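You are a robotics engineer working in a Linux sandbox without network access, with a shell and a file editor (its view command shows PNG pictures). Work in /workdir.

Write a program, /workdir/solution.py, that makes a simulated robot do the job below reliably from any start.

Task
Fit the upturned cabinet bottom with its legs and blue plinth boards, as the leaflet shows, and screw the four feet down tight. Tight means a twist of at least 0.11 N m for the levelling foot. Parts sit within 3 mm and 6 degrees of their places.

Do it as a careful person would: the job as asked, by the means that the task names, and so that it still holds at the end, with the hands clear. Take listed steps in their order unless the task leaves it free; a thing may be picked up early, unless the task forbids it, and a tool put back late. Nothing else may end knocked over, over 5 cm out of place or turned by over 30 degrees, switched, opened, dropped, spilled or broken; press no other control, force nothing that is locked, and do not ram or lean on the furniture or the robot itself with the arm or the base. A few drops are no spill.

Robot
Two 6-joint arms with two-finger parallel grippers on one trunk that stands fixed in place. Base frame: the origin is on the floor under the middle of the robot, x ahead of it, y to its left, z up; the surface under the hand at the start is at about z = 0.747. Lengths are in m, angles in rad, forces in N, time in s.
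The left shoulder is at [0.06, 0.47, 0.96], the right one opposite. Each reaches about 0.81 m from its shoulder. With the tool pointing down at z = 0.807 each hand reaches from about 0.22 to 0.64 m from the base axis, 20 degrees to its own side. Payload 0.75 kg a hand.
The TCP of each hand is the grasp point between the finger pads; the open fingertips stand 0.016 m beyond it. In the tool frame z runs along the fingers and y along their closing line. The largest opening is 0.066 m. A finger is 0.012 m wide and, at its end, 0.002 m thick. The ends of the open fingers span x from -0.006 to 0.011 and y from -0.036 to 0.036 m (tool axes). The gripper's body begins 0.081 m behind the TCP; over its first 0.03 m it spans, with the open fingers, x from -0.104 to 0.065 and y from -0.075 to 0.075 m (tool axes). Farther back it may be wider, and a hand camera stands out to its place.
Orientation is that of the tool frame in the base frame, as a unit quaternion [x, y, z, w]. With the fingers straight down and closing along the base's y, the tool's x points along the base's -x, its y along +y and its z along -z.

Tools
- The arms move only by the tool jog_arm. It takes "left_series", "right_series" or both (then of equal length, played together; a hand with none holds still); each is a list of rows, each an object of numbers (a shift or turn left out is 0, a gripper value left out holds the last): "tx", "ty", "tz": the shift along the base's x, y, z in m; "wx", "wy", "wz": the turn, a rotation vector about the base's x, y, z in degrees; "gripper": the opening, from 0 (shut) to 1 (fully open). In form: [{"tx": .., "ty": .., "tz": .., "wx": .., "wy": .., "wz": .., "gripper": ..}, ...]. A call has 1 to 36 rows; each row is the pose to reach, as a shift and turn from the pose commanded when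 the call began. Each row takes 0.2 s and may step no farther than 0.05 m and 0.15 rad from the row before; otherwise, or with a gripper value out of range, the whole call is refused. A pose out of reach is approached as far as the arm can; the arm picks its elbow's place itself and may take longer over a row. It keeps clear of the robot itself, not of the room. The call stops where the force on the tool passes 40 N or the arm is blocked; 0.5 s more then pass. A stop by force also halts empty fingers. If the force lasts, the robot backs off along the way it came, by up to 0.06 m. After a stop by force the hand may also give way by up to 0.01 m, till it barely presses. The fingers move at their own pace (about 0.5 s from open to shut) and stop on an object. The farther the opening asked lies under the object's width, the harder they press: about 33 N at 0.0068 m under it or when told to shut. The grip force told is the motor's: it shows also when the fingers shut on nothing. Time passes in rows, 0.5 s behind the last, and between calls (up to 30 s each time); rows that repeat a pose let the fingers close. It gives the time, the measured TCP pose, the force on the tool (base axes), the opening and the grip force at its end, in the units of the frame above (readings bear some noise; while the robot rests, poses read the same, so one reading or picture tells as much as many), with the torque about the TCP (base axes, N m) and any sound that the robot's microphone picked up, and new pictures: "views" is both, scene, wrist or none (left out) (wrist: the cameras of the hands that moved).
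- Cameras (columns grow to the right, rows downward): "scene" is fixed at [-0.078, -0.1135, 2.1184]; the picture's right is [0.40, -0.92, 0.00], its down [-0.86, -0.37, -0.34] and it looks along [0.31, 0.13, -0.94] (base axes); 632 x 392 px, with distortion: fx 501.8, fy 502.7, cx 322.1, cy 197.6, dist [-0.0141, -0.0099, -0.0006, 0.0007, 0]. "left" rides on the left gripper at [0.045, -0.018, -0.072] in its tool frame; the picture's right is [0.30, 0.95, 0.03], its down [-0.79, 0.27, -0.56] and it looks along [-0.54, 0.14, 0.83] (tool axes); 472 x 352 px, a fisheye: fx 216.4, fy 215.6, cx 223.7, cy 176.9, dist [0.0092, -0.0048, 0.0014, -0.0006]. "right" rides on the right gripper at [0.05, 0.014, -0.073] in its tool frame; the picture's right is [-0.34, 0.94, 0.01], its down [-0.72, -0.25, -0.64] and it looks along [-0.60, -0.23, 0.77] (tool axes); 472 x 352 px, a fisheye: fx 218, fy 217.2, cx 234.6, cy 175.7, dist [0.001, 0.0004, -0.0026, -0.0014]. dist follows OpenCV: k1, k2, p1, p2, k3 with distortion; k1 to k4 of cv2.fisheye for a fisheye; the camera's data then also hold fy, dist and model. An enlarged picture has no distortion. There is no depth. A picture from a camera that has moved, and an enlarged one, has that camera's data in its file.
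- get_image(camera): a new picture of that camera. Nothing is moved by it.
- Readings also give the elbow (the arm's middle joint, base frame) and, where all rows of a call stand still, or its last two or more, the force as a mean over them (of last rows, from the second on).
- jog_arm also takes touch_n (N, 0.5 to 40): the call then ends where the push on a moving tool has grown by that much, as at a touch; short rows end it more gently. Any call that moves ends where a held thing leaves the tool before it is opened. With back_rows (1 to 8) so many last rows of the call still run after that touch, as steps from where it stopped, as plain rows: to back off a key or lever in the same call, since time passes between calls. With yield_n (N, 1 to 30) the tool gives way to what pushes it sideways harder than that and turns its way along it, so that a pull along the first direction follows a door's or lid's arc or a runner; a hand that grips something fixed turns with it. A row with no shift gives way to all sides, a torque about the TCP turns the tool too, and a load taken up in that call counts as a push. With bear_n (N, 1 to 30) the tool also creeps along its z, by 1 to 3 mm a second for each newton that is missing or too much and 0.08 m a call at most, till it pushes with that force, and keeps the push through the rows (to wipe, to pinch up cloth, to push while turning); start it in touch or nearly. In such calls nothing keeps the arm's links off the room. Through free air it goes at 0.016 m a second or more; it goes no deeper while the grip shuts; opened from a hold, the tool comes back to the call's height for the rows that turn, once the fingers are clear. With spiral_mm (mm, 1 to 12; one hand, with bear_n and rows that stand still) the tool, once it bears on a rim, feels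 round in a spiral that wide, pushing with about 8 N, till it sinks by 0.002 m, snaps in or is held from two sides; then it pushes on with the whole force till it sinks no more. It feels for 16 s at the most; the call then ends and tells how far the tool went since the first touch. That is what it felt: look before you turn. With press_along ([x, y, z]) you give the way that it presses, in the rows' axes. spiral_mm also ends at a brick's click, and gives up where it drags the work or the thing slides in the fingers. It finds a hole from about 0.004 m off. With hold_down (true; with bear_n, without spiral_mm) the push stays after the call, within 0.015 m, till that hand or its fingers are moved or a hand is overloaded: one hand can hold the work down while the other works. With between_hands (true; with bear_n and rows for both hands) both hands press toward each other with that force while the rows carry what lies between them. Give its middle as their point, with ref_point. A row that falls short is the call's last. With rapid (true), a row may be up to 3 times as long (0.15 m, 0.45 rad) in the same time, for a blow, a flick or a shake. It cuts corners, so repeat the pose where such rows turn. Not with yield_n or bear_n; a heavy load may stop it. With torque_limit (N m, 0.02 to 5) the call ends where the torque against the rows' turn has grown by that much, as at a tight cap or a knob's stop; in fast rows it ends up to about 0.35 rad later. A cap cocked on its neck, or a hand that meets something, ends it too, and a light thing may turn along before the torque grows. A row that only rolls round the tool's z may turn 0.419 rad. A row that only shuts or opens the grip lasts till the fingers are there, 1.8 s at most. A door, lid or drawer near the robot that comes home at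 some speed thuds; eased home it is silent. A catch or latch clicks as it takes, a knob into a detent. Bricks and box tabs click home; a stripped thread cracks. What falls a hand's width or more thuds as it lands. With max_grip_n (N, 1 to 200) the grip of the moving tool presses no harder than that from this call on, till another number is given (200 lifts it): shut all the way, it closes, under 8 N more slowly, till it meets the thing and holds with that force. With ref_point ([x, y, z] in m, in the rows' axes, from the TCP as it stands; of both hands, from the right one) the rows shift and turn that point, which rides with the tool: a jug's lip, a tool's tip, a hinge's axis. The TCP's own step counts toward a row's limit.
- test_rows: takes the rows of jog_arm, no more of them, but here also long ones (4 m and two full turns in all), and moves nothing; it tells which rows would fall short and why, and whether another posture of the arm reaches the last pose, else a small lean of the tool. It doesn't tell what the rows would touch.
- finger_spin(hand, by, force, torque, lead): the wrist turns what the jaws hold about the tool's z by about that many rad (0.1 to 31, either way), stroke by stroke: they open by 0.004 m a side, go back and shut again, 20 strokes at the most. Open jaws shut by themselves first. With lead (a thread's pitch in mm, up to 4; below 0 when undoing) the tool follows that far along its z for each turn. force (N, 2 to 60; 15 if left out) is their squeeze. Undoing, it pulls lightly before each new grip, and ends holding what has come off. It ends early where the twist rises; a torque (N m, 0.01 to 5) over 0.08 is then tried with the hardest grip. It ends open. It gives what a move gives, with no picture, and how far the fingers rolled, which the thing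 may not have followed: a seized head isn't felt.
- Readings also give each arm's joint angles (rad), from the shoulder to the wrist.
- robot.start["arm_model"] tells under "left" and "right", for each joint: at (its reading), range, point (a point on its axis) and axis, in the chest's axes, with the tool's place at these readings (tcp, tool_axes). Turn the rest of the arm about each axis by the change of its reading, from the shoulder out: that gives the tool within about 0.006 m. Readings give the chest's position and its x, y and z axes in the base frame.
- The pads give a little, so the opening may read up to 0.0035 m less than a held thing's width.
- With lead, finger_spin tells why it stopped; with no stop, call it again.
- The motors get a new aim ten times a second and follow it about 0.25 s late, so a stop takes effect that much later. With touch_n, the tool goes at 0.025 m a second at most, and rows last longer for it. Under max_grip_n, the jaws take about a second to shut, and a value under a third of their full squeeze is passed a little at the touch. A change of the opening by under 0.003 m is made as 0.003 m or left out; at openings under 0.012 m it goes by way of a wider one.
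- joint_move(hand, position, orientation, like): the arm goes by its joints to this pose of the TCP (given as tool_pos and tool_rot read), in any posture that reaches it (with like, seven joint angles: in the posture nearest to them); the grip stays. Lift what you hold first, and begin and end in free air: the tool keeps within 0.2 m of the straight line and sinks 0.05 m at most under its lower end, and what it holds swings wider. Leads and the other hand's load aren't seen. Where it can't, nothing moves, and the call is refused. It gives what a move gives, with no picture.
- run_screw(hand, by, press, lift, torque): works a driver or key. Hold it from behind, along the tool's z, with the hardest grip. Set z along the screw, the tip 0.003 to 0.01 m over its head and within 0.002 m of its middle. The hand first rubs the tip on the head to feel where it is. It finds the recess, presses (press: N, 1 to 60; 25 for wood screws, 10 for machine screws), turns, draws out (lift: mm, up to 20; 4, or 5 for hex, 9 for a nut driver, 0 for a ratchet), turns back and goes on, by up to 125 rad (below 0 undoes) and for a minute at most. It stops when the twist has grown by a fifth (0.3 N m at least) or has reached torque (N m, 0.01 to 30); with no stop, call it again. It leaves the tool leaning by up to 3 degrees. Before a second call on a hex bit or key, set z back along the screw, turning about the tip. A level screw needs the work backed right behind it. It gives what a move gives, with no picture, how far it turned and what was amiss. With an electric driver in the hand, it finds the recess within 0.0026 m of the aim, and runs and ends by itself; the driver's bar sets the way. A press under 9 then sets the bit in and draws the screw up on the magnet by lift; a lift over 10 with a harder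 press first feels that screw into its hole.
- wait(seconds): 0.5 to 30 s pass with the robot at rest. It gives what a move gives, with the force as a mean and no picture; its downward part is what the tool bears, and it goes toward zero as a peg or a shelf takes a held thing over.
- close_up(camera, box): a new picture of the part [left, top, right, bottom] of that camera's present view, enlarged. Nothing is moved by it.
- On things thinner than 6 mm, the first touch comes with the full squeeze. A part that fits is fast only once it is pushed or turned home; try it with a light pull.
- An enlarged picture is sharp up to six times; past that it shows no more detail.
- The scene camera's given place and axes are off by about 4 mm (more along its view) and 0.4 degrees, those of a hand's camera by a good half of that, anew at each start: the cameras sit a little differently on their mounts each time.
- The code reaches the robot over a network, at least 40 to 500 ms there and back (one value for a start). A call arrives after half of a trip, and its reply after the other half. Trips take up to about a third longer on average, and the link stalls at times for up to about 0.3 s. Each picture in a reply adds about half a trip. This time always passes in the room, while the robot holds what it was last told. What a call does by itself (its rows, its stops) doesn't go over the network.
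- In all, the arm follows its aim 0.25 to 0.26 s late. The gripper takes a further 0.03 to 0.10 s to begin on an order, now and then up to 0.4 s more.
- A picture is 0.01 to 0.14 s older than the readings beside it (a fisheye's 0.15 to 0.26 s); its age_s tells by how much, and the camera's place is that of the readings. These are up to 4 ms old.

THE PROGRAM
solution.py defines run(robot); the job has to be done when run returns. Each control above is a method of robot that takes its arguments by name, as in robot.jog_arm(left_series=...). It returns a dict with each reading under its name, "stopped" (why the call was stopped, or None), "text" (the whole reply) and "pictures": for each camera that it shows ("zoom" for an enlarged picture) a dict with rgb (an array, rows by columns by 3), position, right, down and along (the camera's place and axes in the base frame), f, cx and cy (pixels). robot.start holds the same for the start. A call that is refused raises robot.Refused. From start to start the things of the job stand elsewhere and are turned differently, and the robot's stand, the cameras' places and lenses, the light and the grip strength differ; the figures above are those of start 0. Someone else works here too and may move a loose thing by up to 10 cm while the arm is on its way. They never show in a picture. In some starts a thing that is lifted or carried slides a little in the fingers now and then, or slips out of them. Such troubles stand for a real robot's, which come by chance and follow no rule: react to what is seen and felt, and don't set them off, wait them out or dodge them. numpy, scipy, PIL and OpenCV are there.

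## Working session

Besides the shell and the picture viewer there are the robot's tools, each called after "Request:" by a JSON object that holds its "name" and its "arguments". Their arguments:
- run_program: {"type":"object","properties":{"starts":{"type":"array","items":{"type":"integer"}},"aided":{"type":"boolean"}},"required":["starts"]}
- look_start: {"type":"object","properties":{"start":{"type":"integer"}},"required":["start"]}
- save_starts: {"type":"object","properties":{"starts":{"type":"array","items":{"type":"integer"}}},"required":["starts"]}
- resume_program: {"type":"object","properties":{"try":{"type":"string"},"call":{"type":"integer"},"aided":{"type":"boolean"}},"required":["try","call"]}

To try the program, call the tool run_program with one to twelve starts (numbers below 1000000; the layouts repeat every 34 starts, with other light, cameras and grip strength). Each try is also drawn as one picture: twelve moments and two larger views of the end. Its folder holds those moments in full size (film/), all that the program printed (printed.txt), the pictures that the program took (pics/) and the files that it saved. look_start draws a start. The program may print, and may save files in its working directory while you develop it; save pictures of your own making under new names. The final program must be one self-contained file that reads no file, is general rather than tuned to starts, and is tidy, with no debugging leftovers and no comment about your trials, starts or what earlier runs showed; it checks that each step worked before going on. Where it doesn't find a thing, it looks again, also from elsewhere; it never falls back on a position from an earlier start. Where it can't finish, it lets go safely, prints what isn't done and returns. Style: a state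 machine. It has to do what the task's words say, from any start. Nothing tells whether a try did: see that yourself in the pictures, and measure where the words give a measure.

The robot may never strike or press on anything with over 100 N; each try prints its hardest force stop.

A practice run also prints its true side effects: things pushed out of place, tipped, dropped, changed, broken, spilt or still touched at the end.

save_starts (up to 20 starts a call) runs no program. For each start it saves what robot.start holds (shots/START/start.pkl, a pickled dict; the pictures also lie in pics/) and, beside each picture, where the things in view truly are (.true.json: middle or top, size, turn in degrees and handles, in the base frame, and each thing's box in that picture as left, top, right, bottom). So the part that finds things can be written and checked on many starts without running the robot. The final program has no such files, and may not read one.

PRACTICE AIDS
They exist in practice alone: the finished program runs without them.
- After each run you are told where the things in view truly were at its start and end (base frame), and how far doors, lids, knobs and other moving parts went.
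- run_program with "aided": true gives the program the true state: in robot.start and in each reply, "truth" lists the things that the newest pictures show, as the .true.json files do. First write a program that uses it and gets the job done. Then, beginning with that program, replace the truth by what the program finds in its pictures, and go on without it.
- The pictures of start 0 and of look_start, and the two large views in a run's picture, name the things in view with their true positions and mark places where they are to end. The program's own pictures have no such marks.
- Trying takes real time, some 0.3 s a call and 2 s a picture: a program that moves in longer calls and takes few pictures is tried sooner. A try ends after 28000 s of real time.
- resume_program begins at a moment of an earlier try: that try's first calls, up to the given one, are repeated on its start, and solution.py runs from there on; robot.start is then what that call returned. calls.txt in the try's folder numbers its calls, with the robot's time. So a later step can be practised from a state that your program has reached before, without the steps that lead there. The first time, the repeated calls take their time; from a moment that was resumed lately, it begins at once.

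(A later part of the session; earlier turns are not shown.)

```bash
cd /workdir && cat devlog.py dv.py sh.py lg.py tmp/dd.sh; ls tmp runs; cat runs/019_start0/trace.txt | head -120
```

```text
import pickle,glob,sys,types,os,time
def build():
    src=''.join(open(f).read() for f in sorted(glob.glob('/workdir/src/[a-z]_*.py')))
    open('asm_src.py','w').write(src)
    m=types.ModuleType('asm'); sys.modules['asm']=m
    exec(compile(src,os.path.abspath('asm_src.py'),'exec'),m.__dict__); return m
class Logged:
    """robot wrapper: counts calls, keeps replies, survives pickling"""
    real=None
    def __init__(s,robot): Logged.real=robot; s.start=robot.start; s.Refused=robot.Refused; s.n=0; s.log=[]; s.truth=robot.start.get('truth')
    def __getstate__(s): return {'n':s.n}
    def __setstate__(s,d): s.__dict__.update(d); s.log=[]; s.start=Logged.real.start if Logged.real else None; s.Refused=Logged.real.Refused if Logged.real else Exception; s.truth=None
    def __getattr__(s,name):
        if name.startswith('__'): raise AttributeError(name)
        def f(**k):
            r=getattr(Logged.real,name)(**k); s.n+=1
            s.log.append((s.n,name,k,r)); s.truth=r.get('truth',s.truth)
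            return r
        return f
    def save(s): pickle.dump(s.log,open('log.pkl','wb'))
def checkpoint(obj,n): pickle.dump(obj,open(f'ck{n}.pkl','wb'))
import glob,pickle,os,sys,time
sys.path.insert(0,"/workdir")
_src=''.join(open(f).read() for f in sorted(glob.glob('/workdir/src/[a-z]_*.py')))
open('/workdir/tmp/_all.py','w').write(_src)
exec(compile(_src,'/workdir/tmp/_all.py','exec'))
from PIL import Image
np.set_printoptions(precision=2,suppress=True,linewidth=200)
def load(p): return pickle.load(open(p,'rb'))
def lift(rgb,g=.6): return (255*(rgb/255.)**g).astype(np.uint8)
def overlay(view,items,z=2,others=Solids(),g=.6,crop=None):
    im=cv2.resize(lift(view.rgb,g),None,fx=z,fy=z,interpolation=cv2.INTER_CUBIC)
    for it in items:
        sh,T=it[:2]; col=it[2] if len(it)>2 else (255,0,0)
        e=sh.edges[seen_edges(sh,T,view.eye,others+view.fingers)]
        uv=view.project(apply(T,e[:,:3]))
        for u,v in uv[view.usable(uv)]:
            cv2.circle(im,(int((u+.5)*z*4-2),int((v+.5)*z*4-2)),4,col,-1,cv2.LINE_AA,2)
    if crop is not None:
        u,v=view.project(crop[0]); r=crop[1]
        im=cv2.getRectSubPix(im,(2*r,2*r),(float((u+.5)*z),float((v+.5)*z)))
    return im
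def sheet(ims,cols,path='/workdir/tmp/m.png',scale=1):
    w=max(i.shape[1] for i in ims);h=max(i.shape[0] for i in ims)
    W=Image.new('RGB',(w*cols,h*((len(ims)+cols-1)//cols)))
    for i,im in enumerate(ims): W.paste(Image.fromarray(im),((i%cols)*w,(i//cols)*h))
    if scale!=1: W=W.resize((int(W.width*scale),int(W.height*scale)),Image.LANCZOS)
    W.save(path)
KIND={'leg socket':'socket','square leg':'leg','levelling foot':'foot','long plinth board':'long','short plinth board':'short'}
import sys,glob
from PIL import Image,ImageDraw
d=glob.glob('/workdir/runs/'+sys.argv[1]+'*')[0]; cols=int(sys.argv[2]); size=int(sys.argv[3])
fs=[f for p in sys.argv[4:] for f in sorted(glob.glob(d+'/'+p+'*'))if f[-3:] in('jpg','png')]
W=Image.new('RGB',(size*cols,size*((len(fs)+cols-1)//cols)))
for i,f in enumerate(fs):
    im=Image.open(f).convert('RGB'); s=size/max(im.size); im=im.resize((int(im.width*s),int(im.height*s)),Image.LANCZOS); ImageDraw.Draw(im).text((3,3),f.split('/')[-1],fill=(255,255,0)); W.paste(im,(i%cols*size,i//cols*size))
W.save('/workdir/tmp/m.png')
import sys,pickle,glob,numpy as np
np.set_printoptions(precision=1,suppress=True,linewidth=220)
d=glob.glob('/workdir/runs/'+sys.argv[1]+'*')[0]; L=pickle.load(open(d+'/log.pkl','rb'))
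a,b=int(sys.argv[2]),int(sys.argv[3]); h='right'
for n,name,k,r in L:
    if 'left_series' in k or k.get('hand')=='left': h='left'
    if 'right_series' in k or k.get('hand')=='right': h='right'
    if not a<=n<=b: continue
    if h+'_tool_pos' not in r: print(n,name,k); continue
    rows=k.get(h+'_series',[{}]); l=rows[-1]
    ex=[t for t in r['text'].split('\n') if not t.startswith(('left_','right_','chest','truth','clock')) and 'joints allow' not in t]
    print(n,h[0],len(rows),np.array([l.get(c,0)*(1e3 if c[0]=='t' else 1) for c in('tx','ty','tz','wx','wy','wz')]),{x:y for x,y in k.items() if x not in(h+'_series','press_along')} or '','pos',np.array(r[h+'_tool_pos'])*1e3,'F',np.array(r[h+'_force']),'M',r[h+'_torque'],'w %.1f %.0fN'%(r[h+'_gripper_width']*1e3,r[h+'_finger_force']),' | '.join(ex)[:230])
cd /workdir; export OMP_NUM_THREADS=1; (python tmp/$1.py 0 2 > tmp/o0.txt 2>&1 &  python tmp/$1.py 1 2 > tmp/o1.txt 2>&1; wait); cat tmp/o0.txt tmp/o1.txt
runs:
003_start6
005_start6
006_start6
007_start17
007_start20
007_start30
008_start15
008_start25
008_start8
009_start8
010_start8
011_start25
012_start25
013_start25
014_start25
015_start25
016_start25
017_start0
017_start1
017_start2
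018_start10
018_start13
018_start14
018_start21
018_start22
018_start24
018_start29
018_start31
018_start49
018_start51
018_start54
018_start64
019_start0
019_start21
019_start25
019_start54
020_start0
021_start0

tmp:
_all.py
asm_src.py
c1.py
cal15.pkl
cal15b.pkl
cal25.pkl
cal25b.pkl
cal8.pkl
cal8b.pkl
d1.py
d2.py
dd.sh
e1.py
e2.py
e3.py
ed.py
f1.py
f2.py
f3.py
g1.py
g17.png
g2.py
g20.png
g3.py
g30.png
inst.pkl
j1.py
k1.py
k2.py
m.png
m1.py
m2.py
m3.py
m4.py
m5.py
o0.txt
o1.txt
p1.py
p2.py
p2b.py
p3.py
p4.py
p5.py
p6.py
p7.py
panels.pkl
pl1.py
pl2.py
pnp.pkl
q1.py
q2.py
s0.png
s1.png
s1.py
s2.py
s3.py
shape0.py
src_019
v1.py
SEEK_PANEL #0 t=0 real=0 
     see panel 0.95 325 [-4.7 -1.1 12.7 -0.1 1.4 -0.1] #4
     see panel 0.28 331 [-4.4 2.8 8.0 0.1 1.5 0.1] #4
     see panel 0.09 247 [-0.7 -6.2 -12.9 0.8 -0.2 0.2] #4
SURVEY #4 t=13 real=11 
     see panel 0.93 301 [1.8 6.1 -2.1 0.8 0.3 -0.1] #6
     see panel 0.96 169 [4.6 2.6 0.2 0.1 -0.2 0.2] #8
     see panel 0.77 352 [1.1 1.3 0.5 -0.1 -0.1 -0.0] #10
     see panel 0.95 307 [-1.0 3.1 -3.3 -0.3 -0.9 1.1] #14
     see panel 0.96 209 [-2.4 0.0 0.7 0.3 0.2 0.1] #16
     see panel 0.86 352 [2.1 -2.6 1.5 0.2 -0.6 0.1] #18
    found {'long': 2, 'short': 2, 'leg': 4, 'socket': 4, 'foot': 4} long 7.3 (464,268,796) t0; long 6.2 (431,353,796) t0; socket 11.5 (305,130,780) t1; foot 9.6 (292,53,775) t0; foot 9.0 (328,-184,780) t1; short 6.8 (288,-245,799) t0; foot 7.3 (264,-173,781) t0; leg 7.1 (278,242,796) t0; leg 6.5 (552,58,798) t0; short 5.0 (444,-271,799) t0; leg 5.4 (469,-136,801) t1; leg 6.0 (513,-135,799) t0; socket 5.9 (266,-28,781) t0; socket 4.0 (513,-209,779) t0; foot 5.0 (296,-287,776) t0; socket 5.6 (516,447,772) t28
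CHOOSE #18 t=62 real=123 
APPROACH #18 t=62 real=123 far left socket left cost 0.0 final True lean 1/0 at [305.3 130.0 780.1]
     see socket 0.75 182 [2.0 0.1 0.8 -0.2 0.8 -0.4] #22
     see socket 0.56 167 [2.1 0.3 0.7 0.3 0.7 -0.4] #22
     see socket 0.75 182 [0.1 0.2 1.2 0.3 0.0 0.2] #25
     see socket 0.72 136 [-0.1 0.2 1.3 0.4 0.6 0.2] #25
GRASP #25 t=111 real=151 
    grip 0.0 -> 32.4 F [1.3 0.9 4.3] [-0.2 0.3 0.2 0.2 -0.2 0.2]
CARRY #27 t=114 real=154 
     see socket 0.75 177 [0.2 0.4 -0.1 -0.3 -0.9 -0.1] #31
     see panel 0.54 82 [0.3 0.2 -1.2 0.0 -0.0 0.0] #31
INSERT #31 t=122 real=164 
    hover 19.9 [-0.3 -0.7 20.4 -0.1 -0.2 -0.2] F [1.8 -2.5 2.0] #32
     see socket 0.77 177 [0.0 0.0 -0.0 0.1 -0.1 0.0] #34
     see panel 0.85 104 [0.9 -0.2 0.4 0.0 -0.1 -0.1] #34
    hover 15.4 [0.2 -0.5 14.0 0.3 0.2 0.4] F [-2.1 0.1 1.7] #36
    press 8 [0.3 -1.2 10.7 -0.2 -0.2 -0.2] F [-4.0 2.5 8.5] load 9 #40
     see socket 0.76 166 [0.2 0.0 -0.2 -0.1 -0.3 -0.1] #44
     see panel 0.95 100 [0.1 0.2 0.3 0.0 0.0 -0.1] #44
    hover 15.4 [0.0 -0.8 17.4 -0.1 -0.1 -0.3] F [-3.2 2.2 0.5] #45
    press 9 [1.3 0.6 0.5 -0.1 -0.3 0.2] F [-6.7 7.2 10.5] load 10 #52
    press 22 [1.2 0.6 0.1 -0.0 -0.2 0.2] F [4.6 -2.2 21.9] load 23 #55
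RELEASE #56 t=148 real=200 
    grip 42.3 -> 42.5 F [-1.4 2.3 -1.2] 
VERIFY #58 t=151 real=202 
     see panel 0.91 150 [0.2 0.3 -0.1 -0.0 0.0 0.0] #60
     see socket 0.80 348 [-0.8 -0.3 1.2 0.5 -0.1 0.0] #60
     see socket 0.56 356 [-0.6 -0.3 0.9 0.4 -0.4 0.2] #60
    misfit [0.3 0.2 1.3 0.5 -0.2 0.3] True
CHOOSE #60 t=151 real=204 
APPROACH #60 t=151 real=204 far right socket right cost 0.5 final True lean 8/8 at [266.4 -28.0 781.8]
     see socket 0.55 172 [1.4 4.1 -6.4 -0.7 0.2 -1.2] #65
     see socket 0.79 165 [1.7 4.4 -6.9 -0.1 -0.3 -1.3] #65
CHOOSE #65 t=174 real=218 
APPROACH #65 t=174 real=218 far right socket right cost 0.8 final True lean 8/8 at [514.0 -209.1 779.9]
     see socket 0.79 175 [-0.6 -2.6 -1.1 0.2 -0.3 -0.0] #68
     see socket 0.53 164 [0.7 -1.0 -1.5 -1.6 1.9 0.2] #68
     see socket 0.76 178 [-0.3 -0.0 2.6 -0.0 -0.1 0.0] #70
     see socket 0.55 195 [1.4 2.0 3.1 -0.4 1.5 0.6] #70
     see socket 0.76 178 [0.2 0.0 0.4 -0.1 0.1 0.0] #72
     see socket 0.51 195 [0.1 0.2 0.6 0.5 0.5 0.1] #72
GRASP #72 t=187 real=228 
    grip 0.0 -> 32.4 F [3.8 1.6 7.2] [-0.3 0.0 0.0 0.0 0.0 -0.6]
CARRY #74 t=190 real=230 
     see socket 0.78 164 [-0.0 0.4 0.3 -0.7 0.3 -0.2] #79
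     see work 0.65 134 [-0.3 -2.0 -2.9 -0.3 -0.3 -0.1] #79
INSERT #79 t=201 real=241 
    hover 19.9 [-0.2 -2.1 15.1 -0.1 -0.2 -0.3] F [3.3 4.9 1.7] #80
     see socket 0.78 164 [-0.0 -0.0 -0.1 -0.0 0.0 -0.0] #82
     see work 0.91 120 [-0.3 0.6 2.3 0.1 0.1 0.0] #82
    hover 15.4 [0.7 0.6 18.8 0.1 -0.1 0.2] F [-1.9 -1.0 1.2] #85
    press 8 [0.5 0.6 1.6 0.1 -0.1 -0.1] F [-6.2 -8.0 10.0] load 9 #92
    press 22 [0.9 0.6 1.5 0.1 -0.2 -0.1] F [0.0 0.6 21.8] load 23 #96
RELEASE #97 t=221 real=269 
    grip 42.3 -> 42.5 F [-6.9 -7.6 -0.3] 
VERIFY #99 t=224 real=271 
     see work 0.93 148 [-0.3 0.2 1.8 0.1 0.1 0.1] #101
     see socket 0.85 356 [-0.5 -0.8 -1.3 -0.3 0.1 -0.1] #101
     see socket 0.58 392 [-0.3 -0.6 -1.0 -0.0 -0.3 -0.0] #101
    misfit [-0.1 0.2 1.2 -0.1 0.0 -0.1] True
CHOOSE #101 t=224 real=273 
APPROACH #101 t=224 real=273 near left socket left cost 0.7 final True lean 23/8 at [516.9 447.9 772.7]
     see socket 0.47 188 [2.4 2.9 -6.3 2.5 -2.2 -0.5] #105
     see socket 0.75 205 [0.9 1.5 -2.1 -4.4 0.2 1.5] #105
CHOOSE #105 t=247 real=286 
APPROACH #105 t=247 real=286 near left socket left cost 0.9 final True lean 27/8 at [517.8 449.4 770.6]
     see socket 0.78 207 [0.4 -0.1 0.7 0.3 0.1 0.2] #107
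     see socket 0.57 190 [0.2 0.0 1.0 0.5 0.5 -0.1] #107
     see socket 0.77 195 [-0.6 0.1 1.2 -0.2 0.7 -0.3] #109
     see socket 0.55 190 [-0.8 0.3 1.7 0.3 0.7 -0.7] #109
GRASP #109 t=253 real=291 
CHOOSE #111 t=256 real=293 
APPROACH #111 t=256 real=294 near left socket left cost 1.0 final True lean 27/8 at [517.6 449.4 772.5]
     see socket 0.84 165 [1.2 -0.4 -1.8 0.4 0.4 -0.3] #113
     see socket 0.72 182 [1.6 -0.9 -1.5 -1.6 -0.5 0.5] #113
     see socket 0.84 149 [-0.0 -0.3 1.5 0.3 0.3 -0.3] #115
     see socket 0.63 164 [0.5 -2.7 0.8 -5.2 -1.7 3.0] #115
GRASP #115 t=265 real=300 
    grip 0.0 -> 32.4 F [2.9 0.5 3.5] [1.3 1.1 1.1 0.1 -0.2 -0.3]
CARRY #117 t=268 real=302 
     see socket 0.79 162 [1.0 0.3 1.8 -0.9 0.3 -0.4] #122
     see work 0.69 532 [1.1 0.2 -1.7 0.1 0.0 0.0] #122
INSERT #122 t=278 real=314 
    hover 19.9 [1.4 0.8 19.5 -0.3 0.1 0.2] F [1.5 -1.1 3.5] #123
     see socket 0.80 162 [0.1 -0.0 -0.0 -0.0 -0.1 0.0] #125
     see work 0.66 479 [0.4 -0.1 0.9 -0.1 -0.1 0.0] #125
    hover 15.4 [0.3 -0.2 16.0 -0.0 -0.1 -0.2] F [0.2 -1.3 2.4] #126
    press 8 [-0.1 0.1 2.3 0.0 0.3 0.2] F [-0.8 1.3 11.3] load 9 #132
    press 22 [0.3 0.3 1.7 0.1 0.0 0.2] F [1.3 -2.1 23.3] load 23 #134
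RELEASE #135 t=292 real=338 
    grip 42.3 -> 42.5 F [-1.0 -0.4 -0.2] 
VERIFY #137 t=294 real=340 
     see work 0.74 568 [0.1 0.2 0.5 -0.1 0.1 -0.0] #139
     see socket 0.82 320 [0.0 -0.3 -0.2 -0.6 0.1 0.1] #139
     see socket 0.52 364 [-0.1 -0.1 0.1 -0.4 0.2 0.0] #139
    misfit [0.1 -0.0 1.6 -0.3 0.1 0.3] True
CHOOSE #139 t=294 real=342 
APPROACH #139 t=294 real=342 near right socket right cost 1.3 final True lean 7/8 at [268.1 -23.7 774.9]
     see socket 0.87 150 [-1.2 -1.1 2.9 0.2 -0.1 0.2] #144
     see socket 0.67 183 [-1.0 -1.4 3.2 -0.3 -0.2 0.2] #144
     see socket 0.87 176 [-0.4 0.3 3.8 -0.2 0.7 0.2] #146
     see socket 0.62 194 [0.0 0.1 4.2 0.0 -0.0 -0.0] #146
     see socket 0.87 176 [0.0 0.0 -0.4 -0.0 0.1 -0.0] #148
     see socket 0.63 194 [0.4 -0.1 0.0 0.3 -0.6 -0.3] #148
GRASP #148 t=323 real=362 
    grip 0.0 -> 32.4 F [2.8 5.3 6.5] [1.2 1.1 0.4 0.3 -0.2 0.2]
CARRY #150 t=327 real=365 
     see socket 0.76 177 [1.4 -1.3 0.5 -0.9 -0.2 0.0] #154
```

View /workdir/start0/pics/000_scene.png

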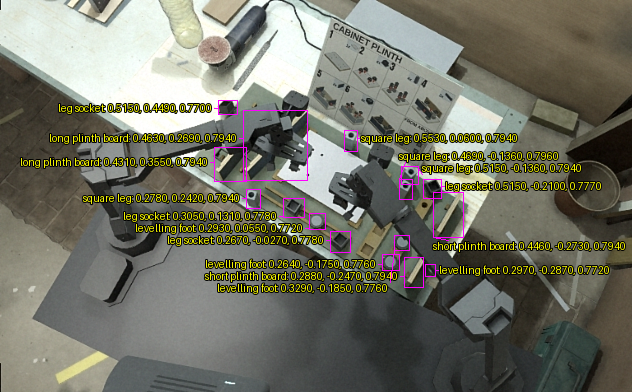

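```bash
cd /workdir && grep -n "long board" runs/019_start0/trace.txt | head -3; awk '/far long board/{f=1} f' runs/019_start0/trace.txt | cut -c1-130 | head -130; cat runs/019_start0/printed.txt; ls runs/019_start0 | grep -v "^s[0-9]" | tr '\n' ' '
```

```text
228:APPROACH #323 t=604 real=717 far long board left cost 1.1 final True lean 15/15 at [431.4 353.9 796.2]
250:APPROACH #366 t=672 real=806 near long board left cost 0.0 final True lean 0/0 at [464.6 269.0 796.8]
APPROACH #323 t=604 real=717 far long board left cost 1.1 final True lean 15/15 at [431.4 353.9 796.2]
     see long 0.74 441 [2.0 -0.8 0.3 -0.1 0.1 -0.9] #327
     see long 0.76 477 [-0.2 0.3 1.4 0.2 0.0 -0.0] #329
GRASP #329 t=627 real=733 
    grip 0.0 -> 11.2 F [1.6 -0.5 3.1] [-0.5 -0.5 -0.0 0.1 -0.1 -0.2]
CARRY #331 t=630 real=735 
     see long 0.83 239 [0.9 0.1 0.2 0.0 0.6 -0.0] #336
     see work 0.72 829 [0.7 1.1 -0.7 0.1 -0.1 -0.0] #336
INSERT #336 t=641 real=749 
    hover 43.6 [1.2 0.1 45.3 -0.1 -0.5 0.2] F [0.8 -1.2 1.0] #337
     see long 0.83 240 [0.1 0.0 0.0 -0.0 -0.0 -0.0] #339
     see work 0.75 873 [0.3 -0.3 1.8 -0.2 -0.0 -0.0] #339
    hover 39.1 [1.2 -0.4 42.6 -0.3 -0.2 0.1] F [2.4 -1.6 2.0] #342
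    press 8 [1.4 0.6 -0.4 -0.1 -0.1 -0.0] F [-0.7 1.5 10.0] load 9 #356
    press 22 [1.8 0.6 -0.8 0.2 -0.3 -0.1] F [-5.4 3.9 19.9] load 23 #361
RELEASE #362 t=670 real=801 
    grip 20.8 -> 21.2 F [6.0 -4.0 0.1] 
VERIFY #364 t=672 real=804 
     see work 0.76 1158 [0.8 0.3 1.6 -0.1 -0.1 -0.0] #366
     see long 0.70 426 [-0.9 -0.3 0.2 -0.4 0.4 -0.3] #366
    misfit [0.9 0.2 -0.4 -0.2 0.2 -0.4] True
CHOOSE #366 t=672 real=806 
APPROACH #366 t=672 real=806 near long board left cost 0.0 final True lean 0/0 at [464.6 269.0 796.8]
     see long 0.78 432 [-0.0 -1.0 -0.3 -0.0 -0.1 -0.6] #368
     see long 0.78 474 [-0.5 0.4 1.7 0.1 -0.1 -0.0] #370
GRASP #370 t=683 real=815 
    grip 0.0 -> 11.2 F [-0.2 -0.8 3.2] [1.3 0.8 -0.8 -0.2 0.1 0.3]
CARRY #372 t=686 real=818 
     see long 0.83 224 [0.5 -0.3 0.0 -0.1 0.6 0.0] #376
     see work 0.68 884 [0.2 0.5 1.1 0.1 -0.1 -0.1] #376
INSERT #376 t=693 real=828 
    hover 43.6 [2.1 1.5 43.2 0.1 0.1 0.4] F [0.9 -2.3 1.3] #377
     see long 0.85 222 [0.0 -0.1 0.2 -0.1 -0.0 0.1] #379
     see work 0.77 925 [0.4 -0.0 0.2 0.1 0.1 -0.1] #379
    hover 39.1 [0.3 0.3 39.0 -0.3 -0.2 -0.1] F [0.9 -1.8 1.5] #380
    press 8 [0.2 0.2 0.4 0.2 0.3 0.0] F [1.9 -1.6 12.8] load 9 #391
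    press 22 [0.3 0.2 0.5 -0.0 0.0 0.1] F [0.2 0.3 20.6] load 23 #394
RELEASE #395 t=713 real=869 
    grip 20.8 -> 21.2 F [0.3 -1.0 -0.5] 
VERIFY #397 t=716 real=871 
     see work 0.72 1393 [0.5 0.3 1.6 -0.1 0.1 -0.1] #399
     see long 0.72 422 [-0.2 -0.5 -0.4 -0.3 -0.1 0.1] #399
    misfit [-0.4 -0.0 -0.0 -0.1 0.2 0.2] True
CHOOSE #399 t=716 real=874 
APPROACH #399 t=716 real=876 left short board right cost 3.0 final False lean 0/0 at [444.0 -271.6 799.4]
     see short 0.93 103 [1.7 -1.1 -2.9 0.1 0.4 -0.1] #403
     see short 0.84 94 [-0.9 -0.2 2.5 -0.1 -0.1 0.0] #405
     see short 0.88 101 [0.8 -0.2 0.5 -0.0 -0.0 -0.1] #407
GRASP #407 t=741 real=894 
    grip 0.0 -> 10.8 F [0.7 0.4 1.9] [1.2 -0.5 -0.9 0.1 0.1 0.0]
CARRY #409 t=744 real=896 
     see short 0.85 98 [0.3 -0.2 0.1 0.4 -0.4 0.1] #413
     see work 0.57 386 [-0.2 -0.4 -0.0 -0.1 -0.0 0.2] #413
SET_DOWN #413 t=752 real=908 
    hover 6.0 [-0.4 0.4 6.5 0.2 0.2 -0.2] F [0.3 -0.5 1.2] #415
    press 2 [0.4 -1.3 1.2 -0.2 -0.0 -0.2] F [0.6 1.5 10.2] load 4 #418
RELEASE #419 t=760 real=918 
    grip 20.8 -> 20.9 F [-1.5 -3.5 -0.9] 
CHOOSE #421 t=763 real=923 
APPROACH #421 t=763 real=923 left short board left cost 0.0 final True lean 0/0 at [241.3 -68.1 798.4]
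     see short 0.94 160 [-0.8 0.8 0.7 0.1 0.0 0.1] #426
     see short 0.90 165 [-0.2 -0.3 0.5 0.3 -0.1 -0.0] #429
GRASP #429 t=790 real=940 
    grip 0.0 -> 10.8 F [3.0 -6.9 5.7] [-0.6 -1.3 0.4 0.1 -0.2 -0.1]
CARRY #431 t=792 real=943 
     see short 0.89 87 [-0.4 -0.2 -1.3 0.4 -0.8 -0.1] #435
     see work 0.69 2087 [-0.3 -0.0 -0.5 0.0 0.1 0.1] #435
INSERT #435 t=802 real=955 
    hover 78.0 [-0.5 -0.6 76.9 0.0 0.1 -0.3] F [2.6 -1.6 2.0] #436
     see short 0.90 86 [0.0 -0.1 0.2 0.1 0.3 -0.1] #438
     see work 0.70 1913 [0.4 0.0 0.4 -0.1 0.0 0.0] #438
    hover 73.5 [0.3 -0.5 72.5 0.1 -0.1 0.0] F [2.0 -1.8 1.6] #439
    press 8 [1.1 -0.3 -0.3 -0.0 -0.2 0.2] F [-2.2 0.5 9.3] load 9 #460
    press 22 [1.3 -0.3 -0.4 -0.1 -0.2 -0.1] F [-1.6 1.9 19.4] load 23 #463
RELEASE #464 t=832 real=1039 
    grip 20.8 -> 20.9 F [0.5 -0.8 -2.1] 
VERIFY #466 t=834 real=1042 
     see work 0.66 1423 [-0.0 0.1 0.5 0.0 -0.0 0.0] #468
     see short 0.85 140 [-0.4 -0.3 -0.4 0.0 -0.3 -0.2] #468
    misfit [0.6 -0.6 -0.8 -0.1 -0.5 -0.3] True
CHOOSE #468 t=834 real=1044 
APPROACH #468 t=834 real=1044 right short board right cost 0.1 final True lean 0/0 at [288.0 -245.8 799.2]
     see short 0.99 94 [-0.6 -0.8 -2.2 0.1 0.4 0.4] #472
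     see short 0.87 121 [-0.1 -0.0 2.6 -0.2 -0.1 0.0] #474
     see short 0.97 94 [-0.0 0.0 0.5 -0.1 0.1 0.0] #476
GRASP #476 t=857 real=1061 
    grip 0.0 -> 10.8 F [1.4 -0.8 3.3] [0.5 0.1 -1.2 0.1 0.0 -0.1]
CARRY #478 t=860 real=1064 
     see short 0.78 97 [0.1 0.4 -0.8 -0.2 -0.5 -0.1] #483
     see work 0.69 2011 [-0.3 0.3 0.5 0.1 0.1 -0.2] #483
INSERT #483 t=870 real=1079 
    hover 78.0 [-0.5 0.2 77.6 -0.0 0.1 0.0] F [0.1 0.4 2.7] #484
     see short 0.79 97 [0.0 0.0 -0.1 -0.0 -0.2 0.1] #486
     see work 0.71 1403 [0.2 0.3 0.1 0.0 0.0 -0.0] #486
    hover 73.5 [2.0 0.9 76.1 0.2 -0.1 -0.1] F [-2.9 -4.2 0.1] #489
    press 8 [0.8 0.3 0.2 0.2 -0.2 -0.1] F [0.0 -0.2 10.9] load 9 #509
    press 22 [1.0 0.4 -0.0 0.4 -0.5 -0.1] F [5.3 5.5 19.6] load 23 #513
RELEASE #514 t=904 real=1160 
    grip 20.8 -> 20.9 F [5.8 7.8 -1.4] 
VERIFY #516 t=906 real=1162 
     see work 0.67 893 [-0.1 0.2 1.8 0.1 -0.0 -0.1] #518
     see short 0.94 185 [0.0 0.4 0.1 -0.2 0.1 0.3] #518
    misfit [0.6 0.6 0.3 0.2 -0.4 0.3] True
CHOOSE #518 t=906 real=1165 
APPROACH #518 t=906 real=1166 far left foot left cost 0.0 final True lean 0/0 at [292.6 53.9 775.3]
     see foot 0.72 180 [0.4 0.2 0.7 -0.2 -0.1 -1.1] #523
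     see foot 0.73 182 [-0.1 0.1 1.5 0.3 -0.2 -1.3] #525
GRASP #525 t=933 real=1182 
    grip 0.0 -> 41.0 F [1.2 -0.7 2.0] [-0.2 -0.4 0.1 0.0 -0.1 0.2]
CARRY #527 t=935 real=1183 
     see foot 0.76 159 [0.3 -0.3 -0.6 0.1 -0.3 -1.1] #531
     see work 0.63 1070 [0.4 -0.4 0.6 -0.1 -0.1 0.2] #531
INSERT #531 t=944 real=1193 
    hover 23.0 [0.3 -0.6 23.7 0.0 -0.4 -0.1] F [1.0 -2.0 2.3] #532
     see foot 0.73 159 [-0.0 -0.1 0.1 -0.2 0.1 -0.4] #534
     see work 0.66 987 [0.2 -0.4 1.2 -0.1 -0.1 0.0] #534
    hover 18.5 [0.9 0.8 18.1 0.2 0.1 -0.0] F [1.1 -0.4 2.4] #535
START_THREAD #535 t=949 real=1200 
12 done {'seek_panel': 1, 'survey': 1, 'choose': 17, 'approach': 17, 'grasp': 15, 'carry': 14, 'insert': 13, 'release': 13, 'verify': 12, 'set_down': 1, 'start_thread': 1} real 1200
asm_src.py calls.txt ck101.pkl ck105.pkl ck111.pkl ck139.pkl ck172.pkl ck18.pkl ck206.pkl ck244.pkl ck283.pkl ck323.pkl ck366.pkl ck399.pkl ck421.pkl ck468.pkl ck518.pkl ck535.pkl ck60.pkl ck65.pkl film film.png log.pkl pics printed.txt solution.py trace.txt 
```

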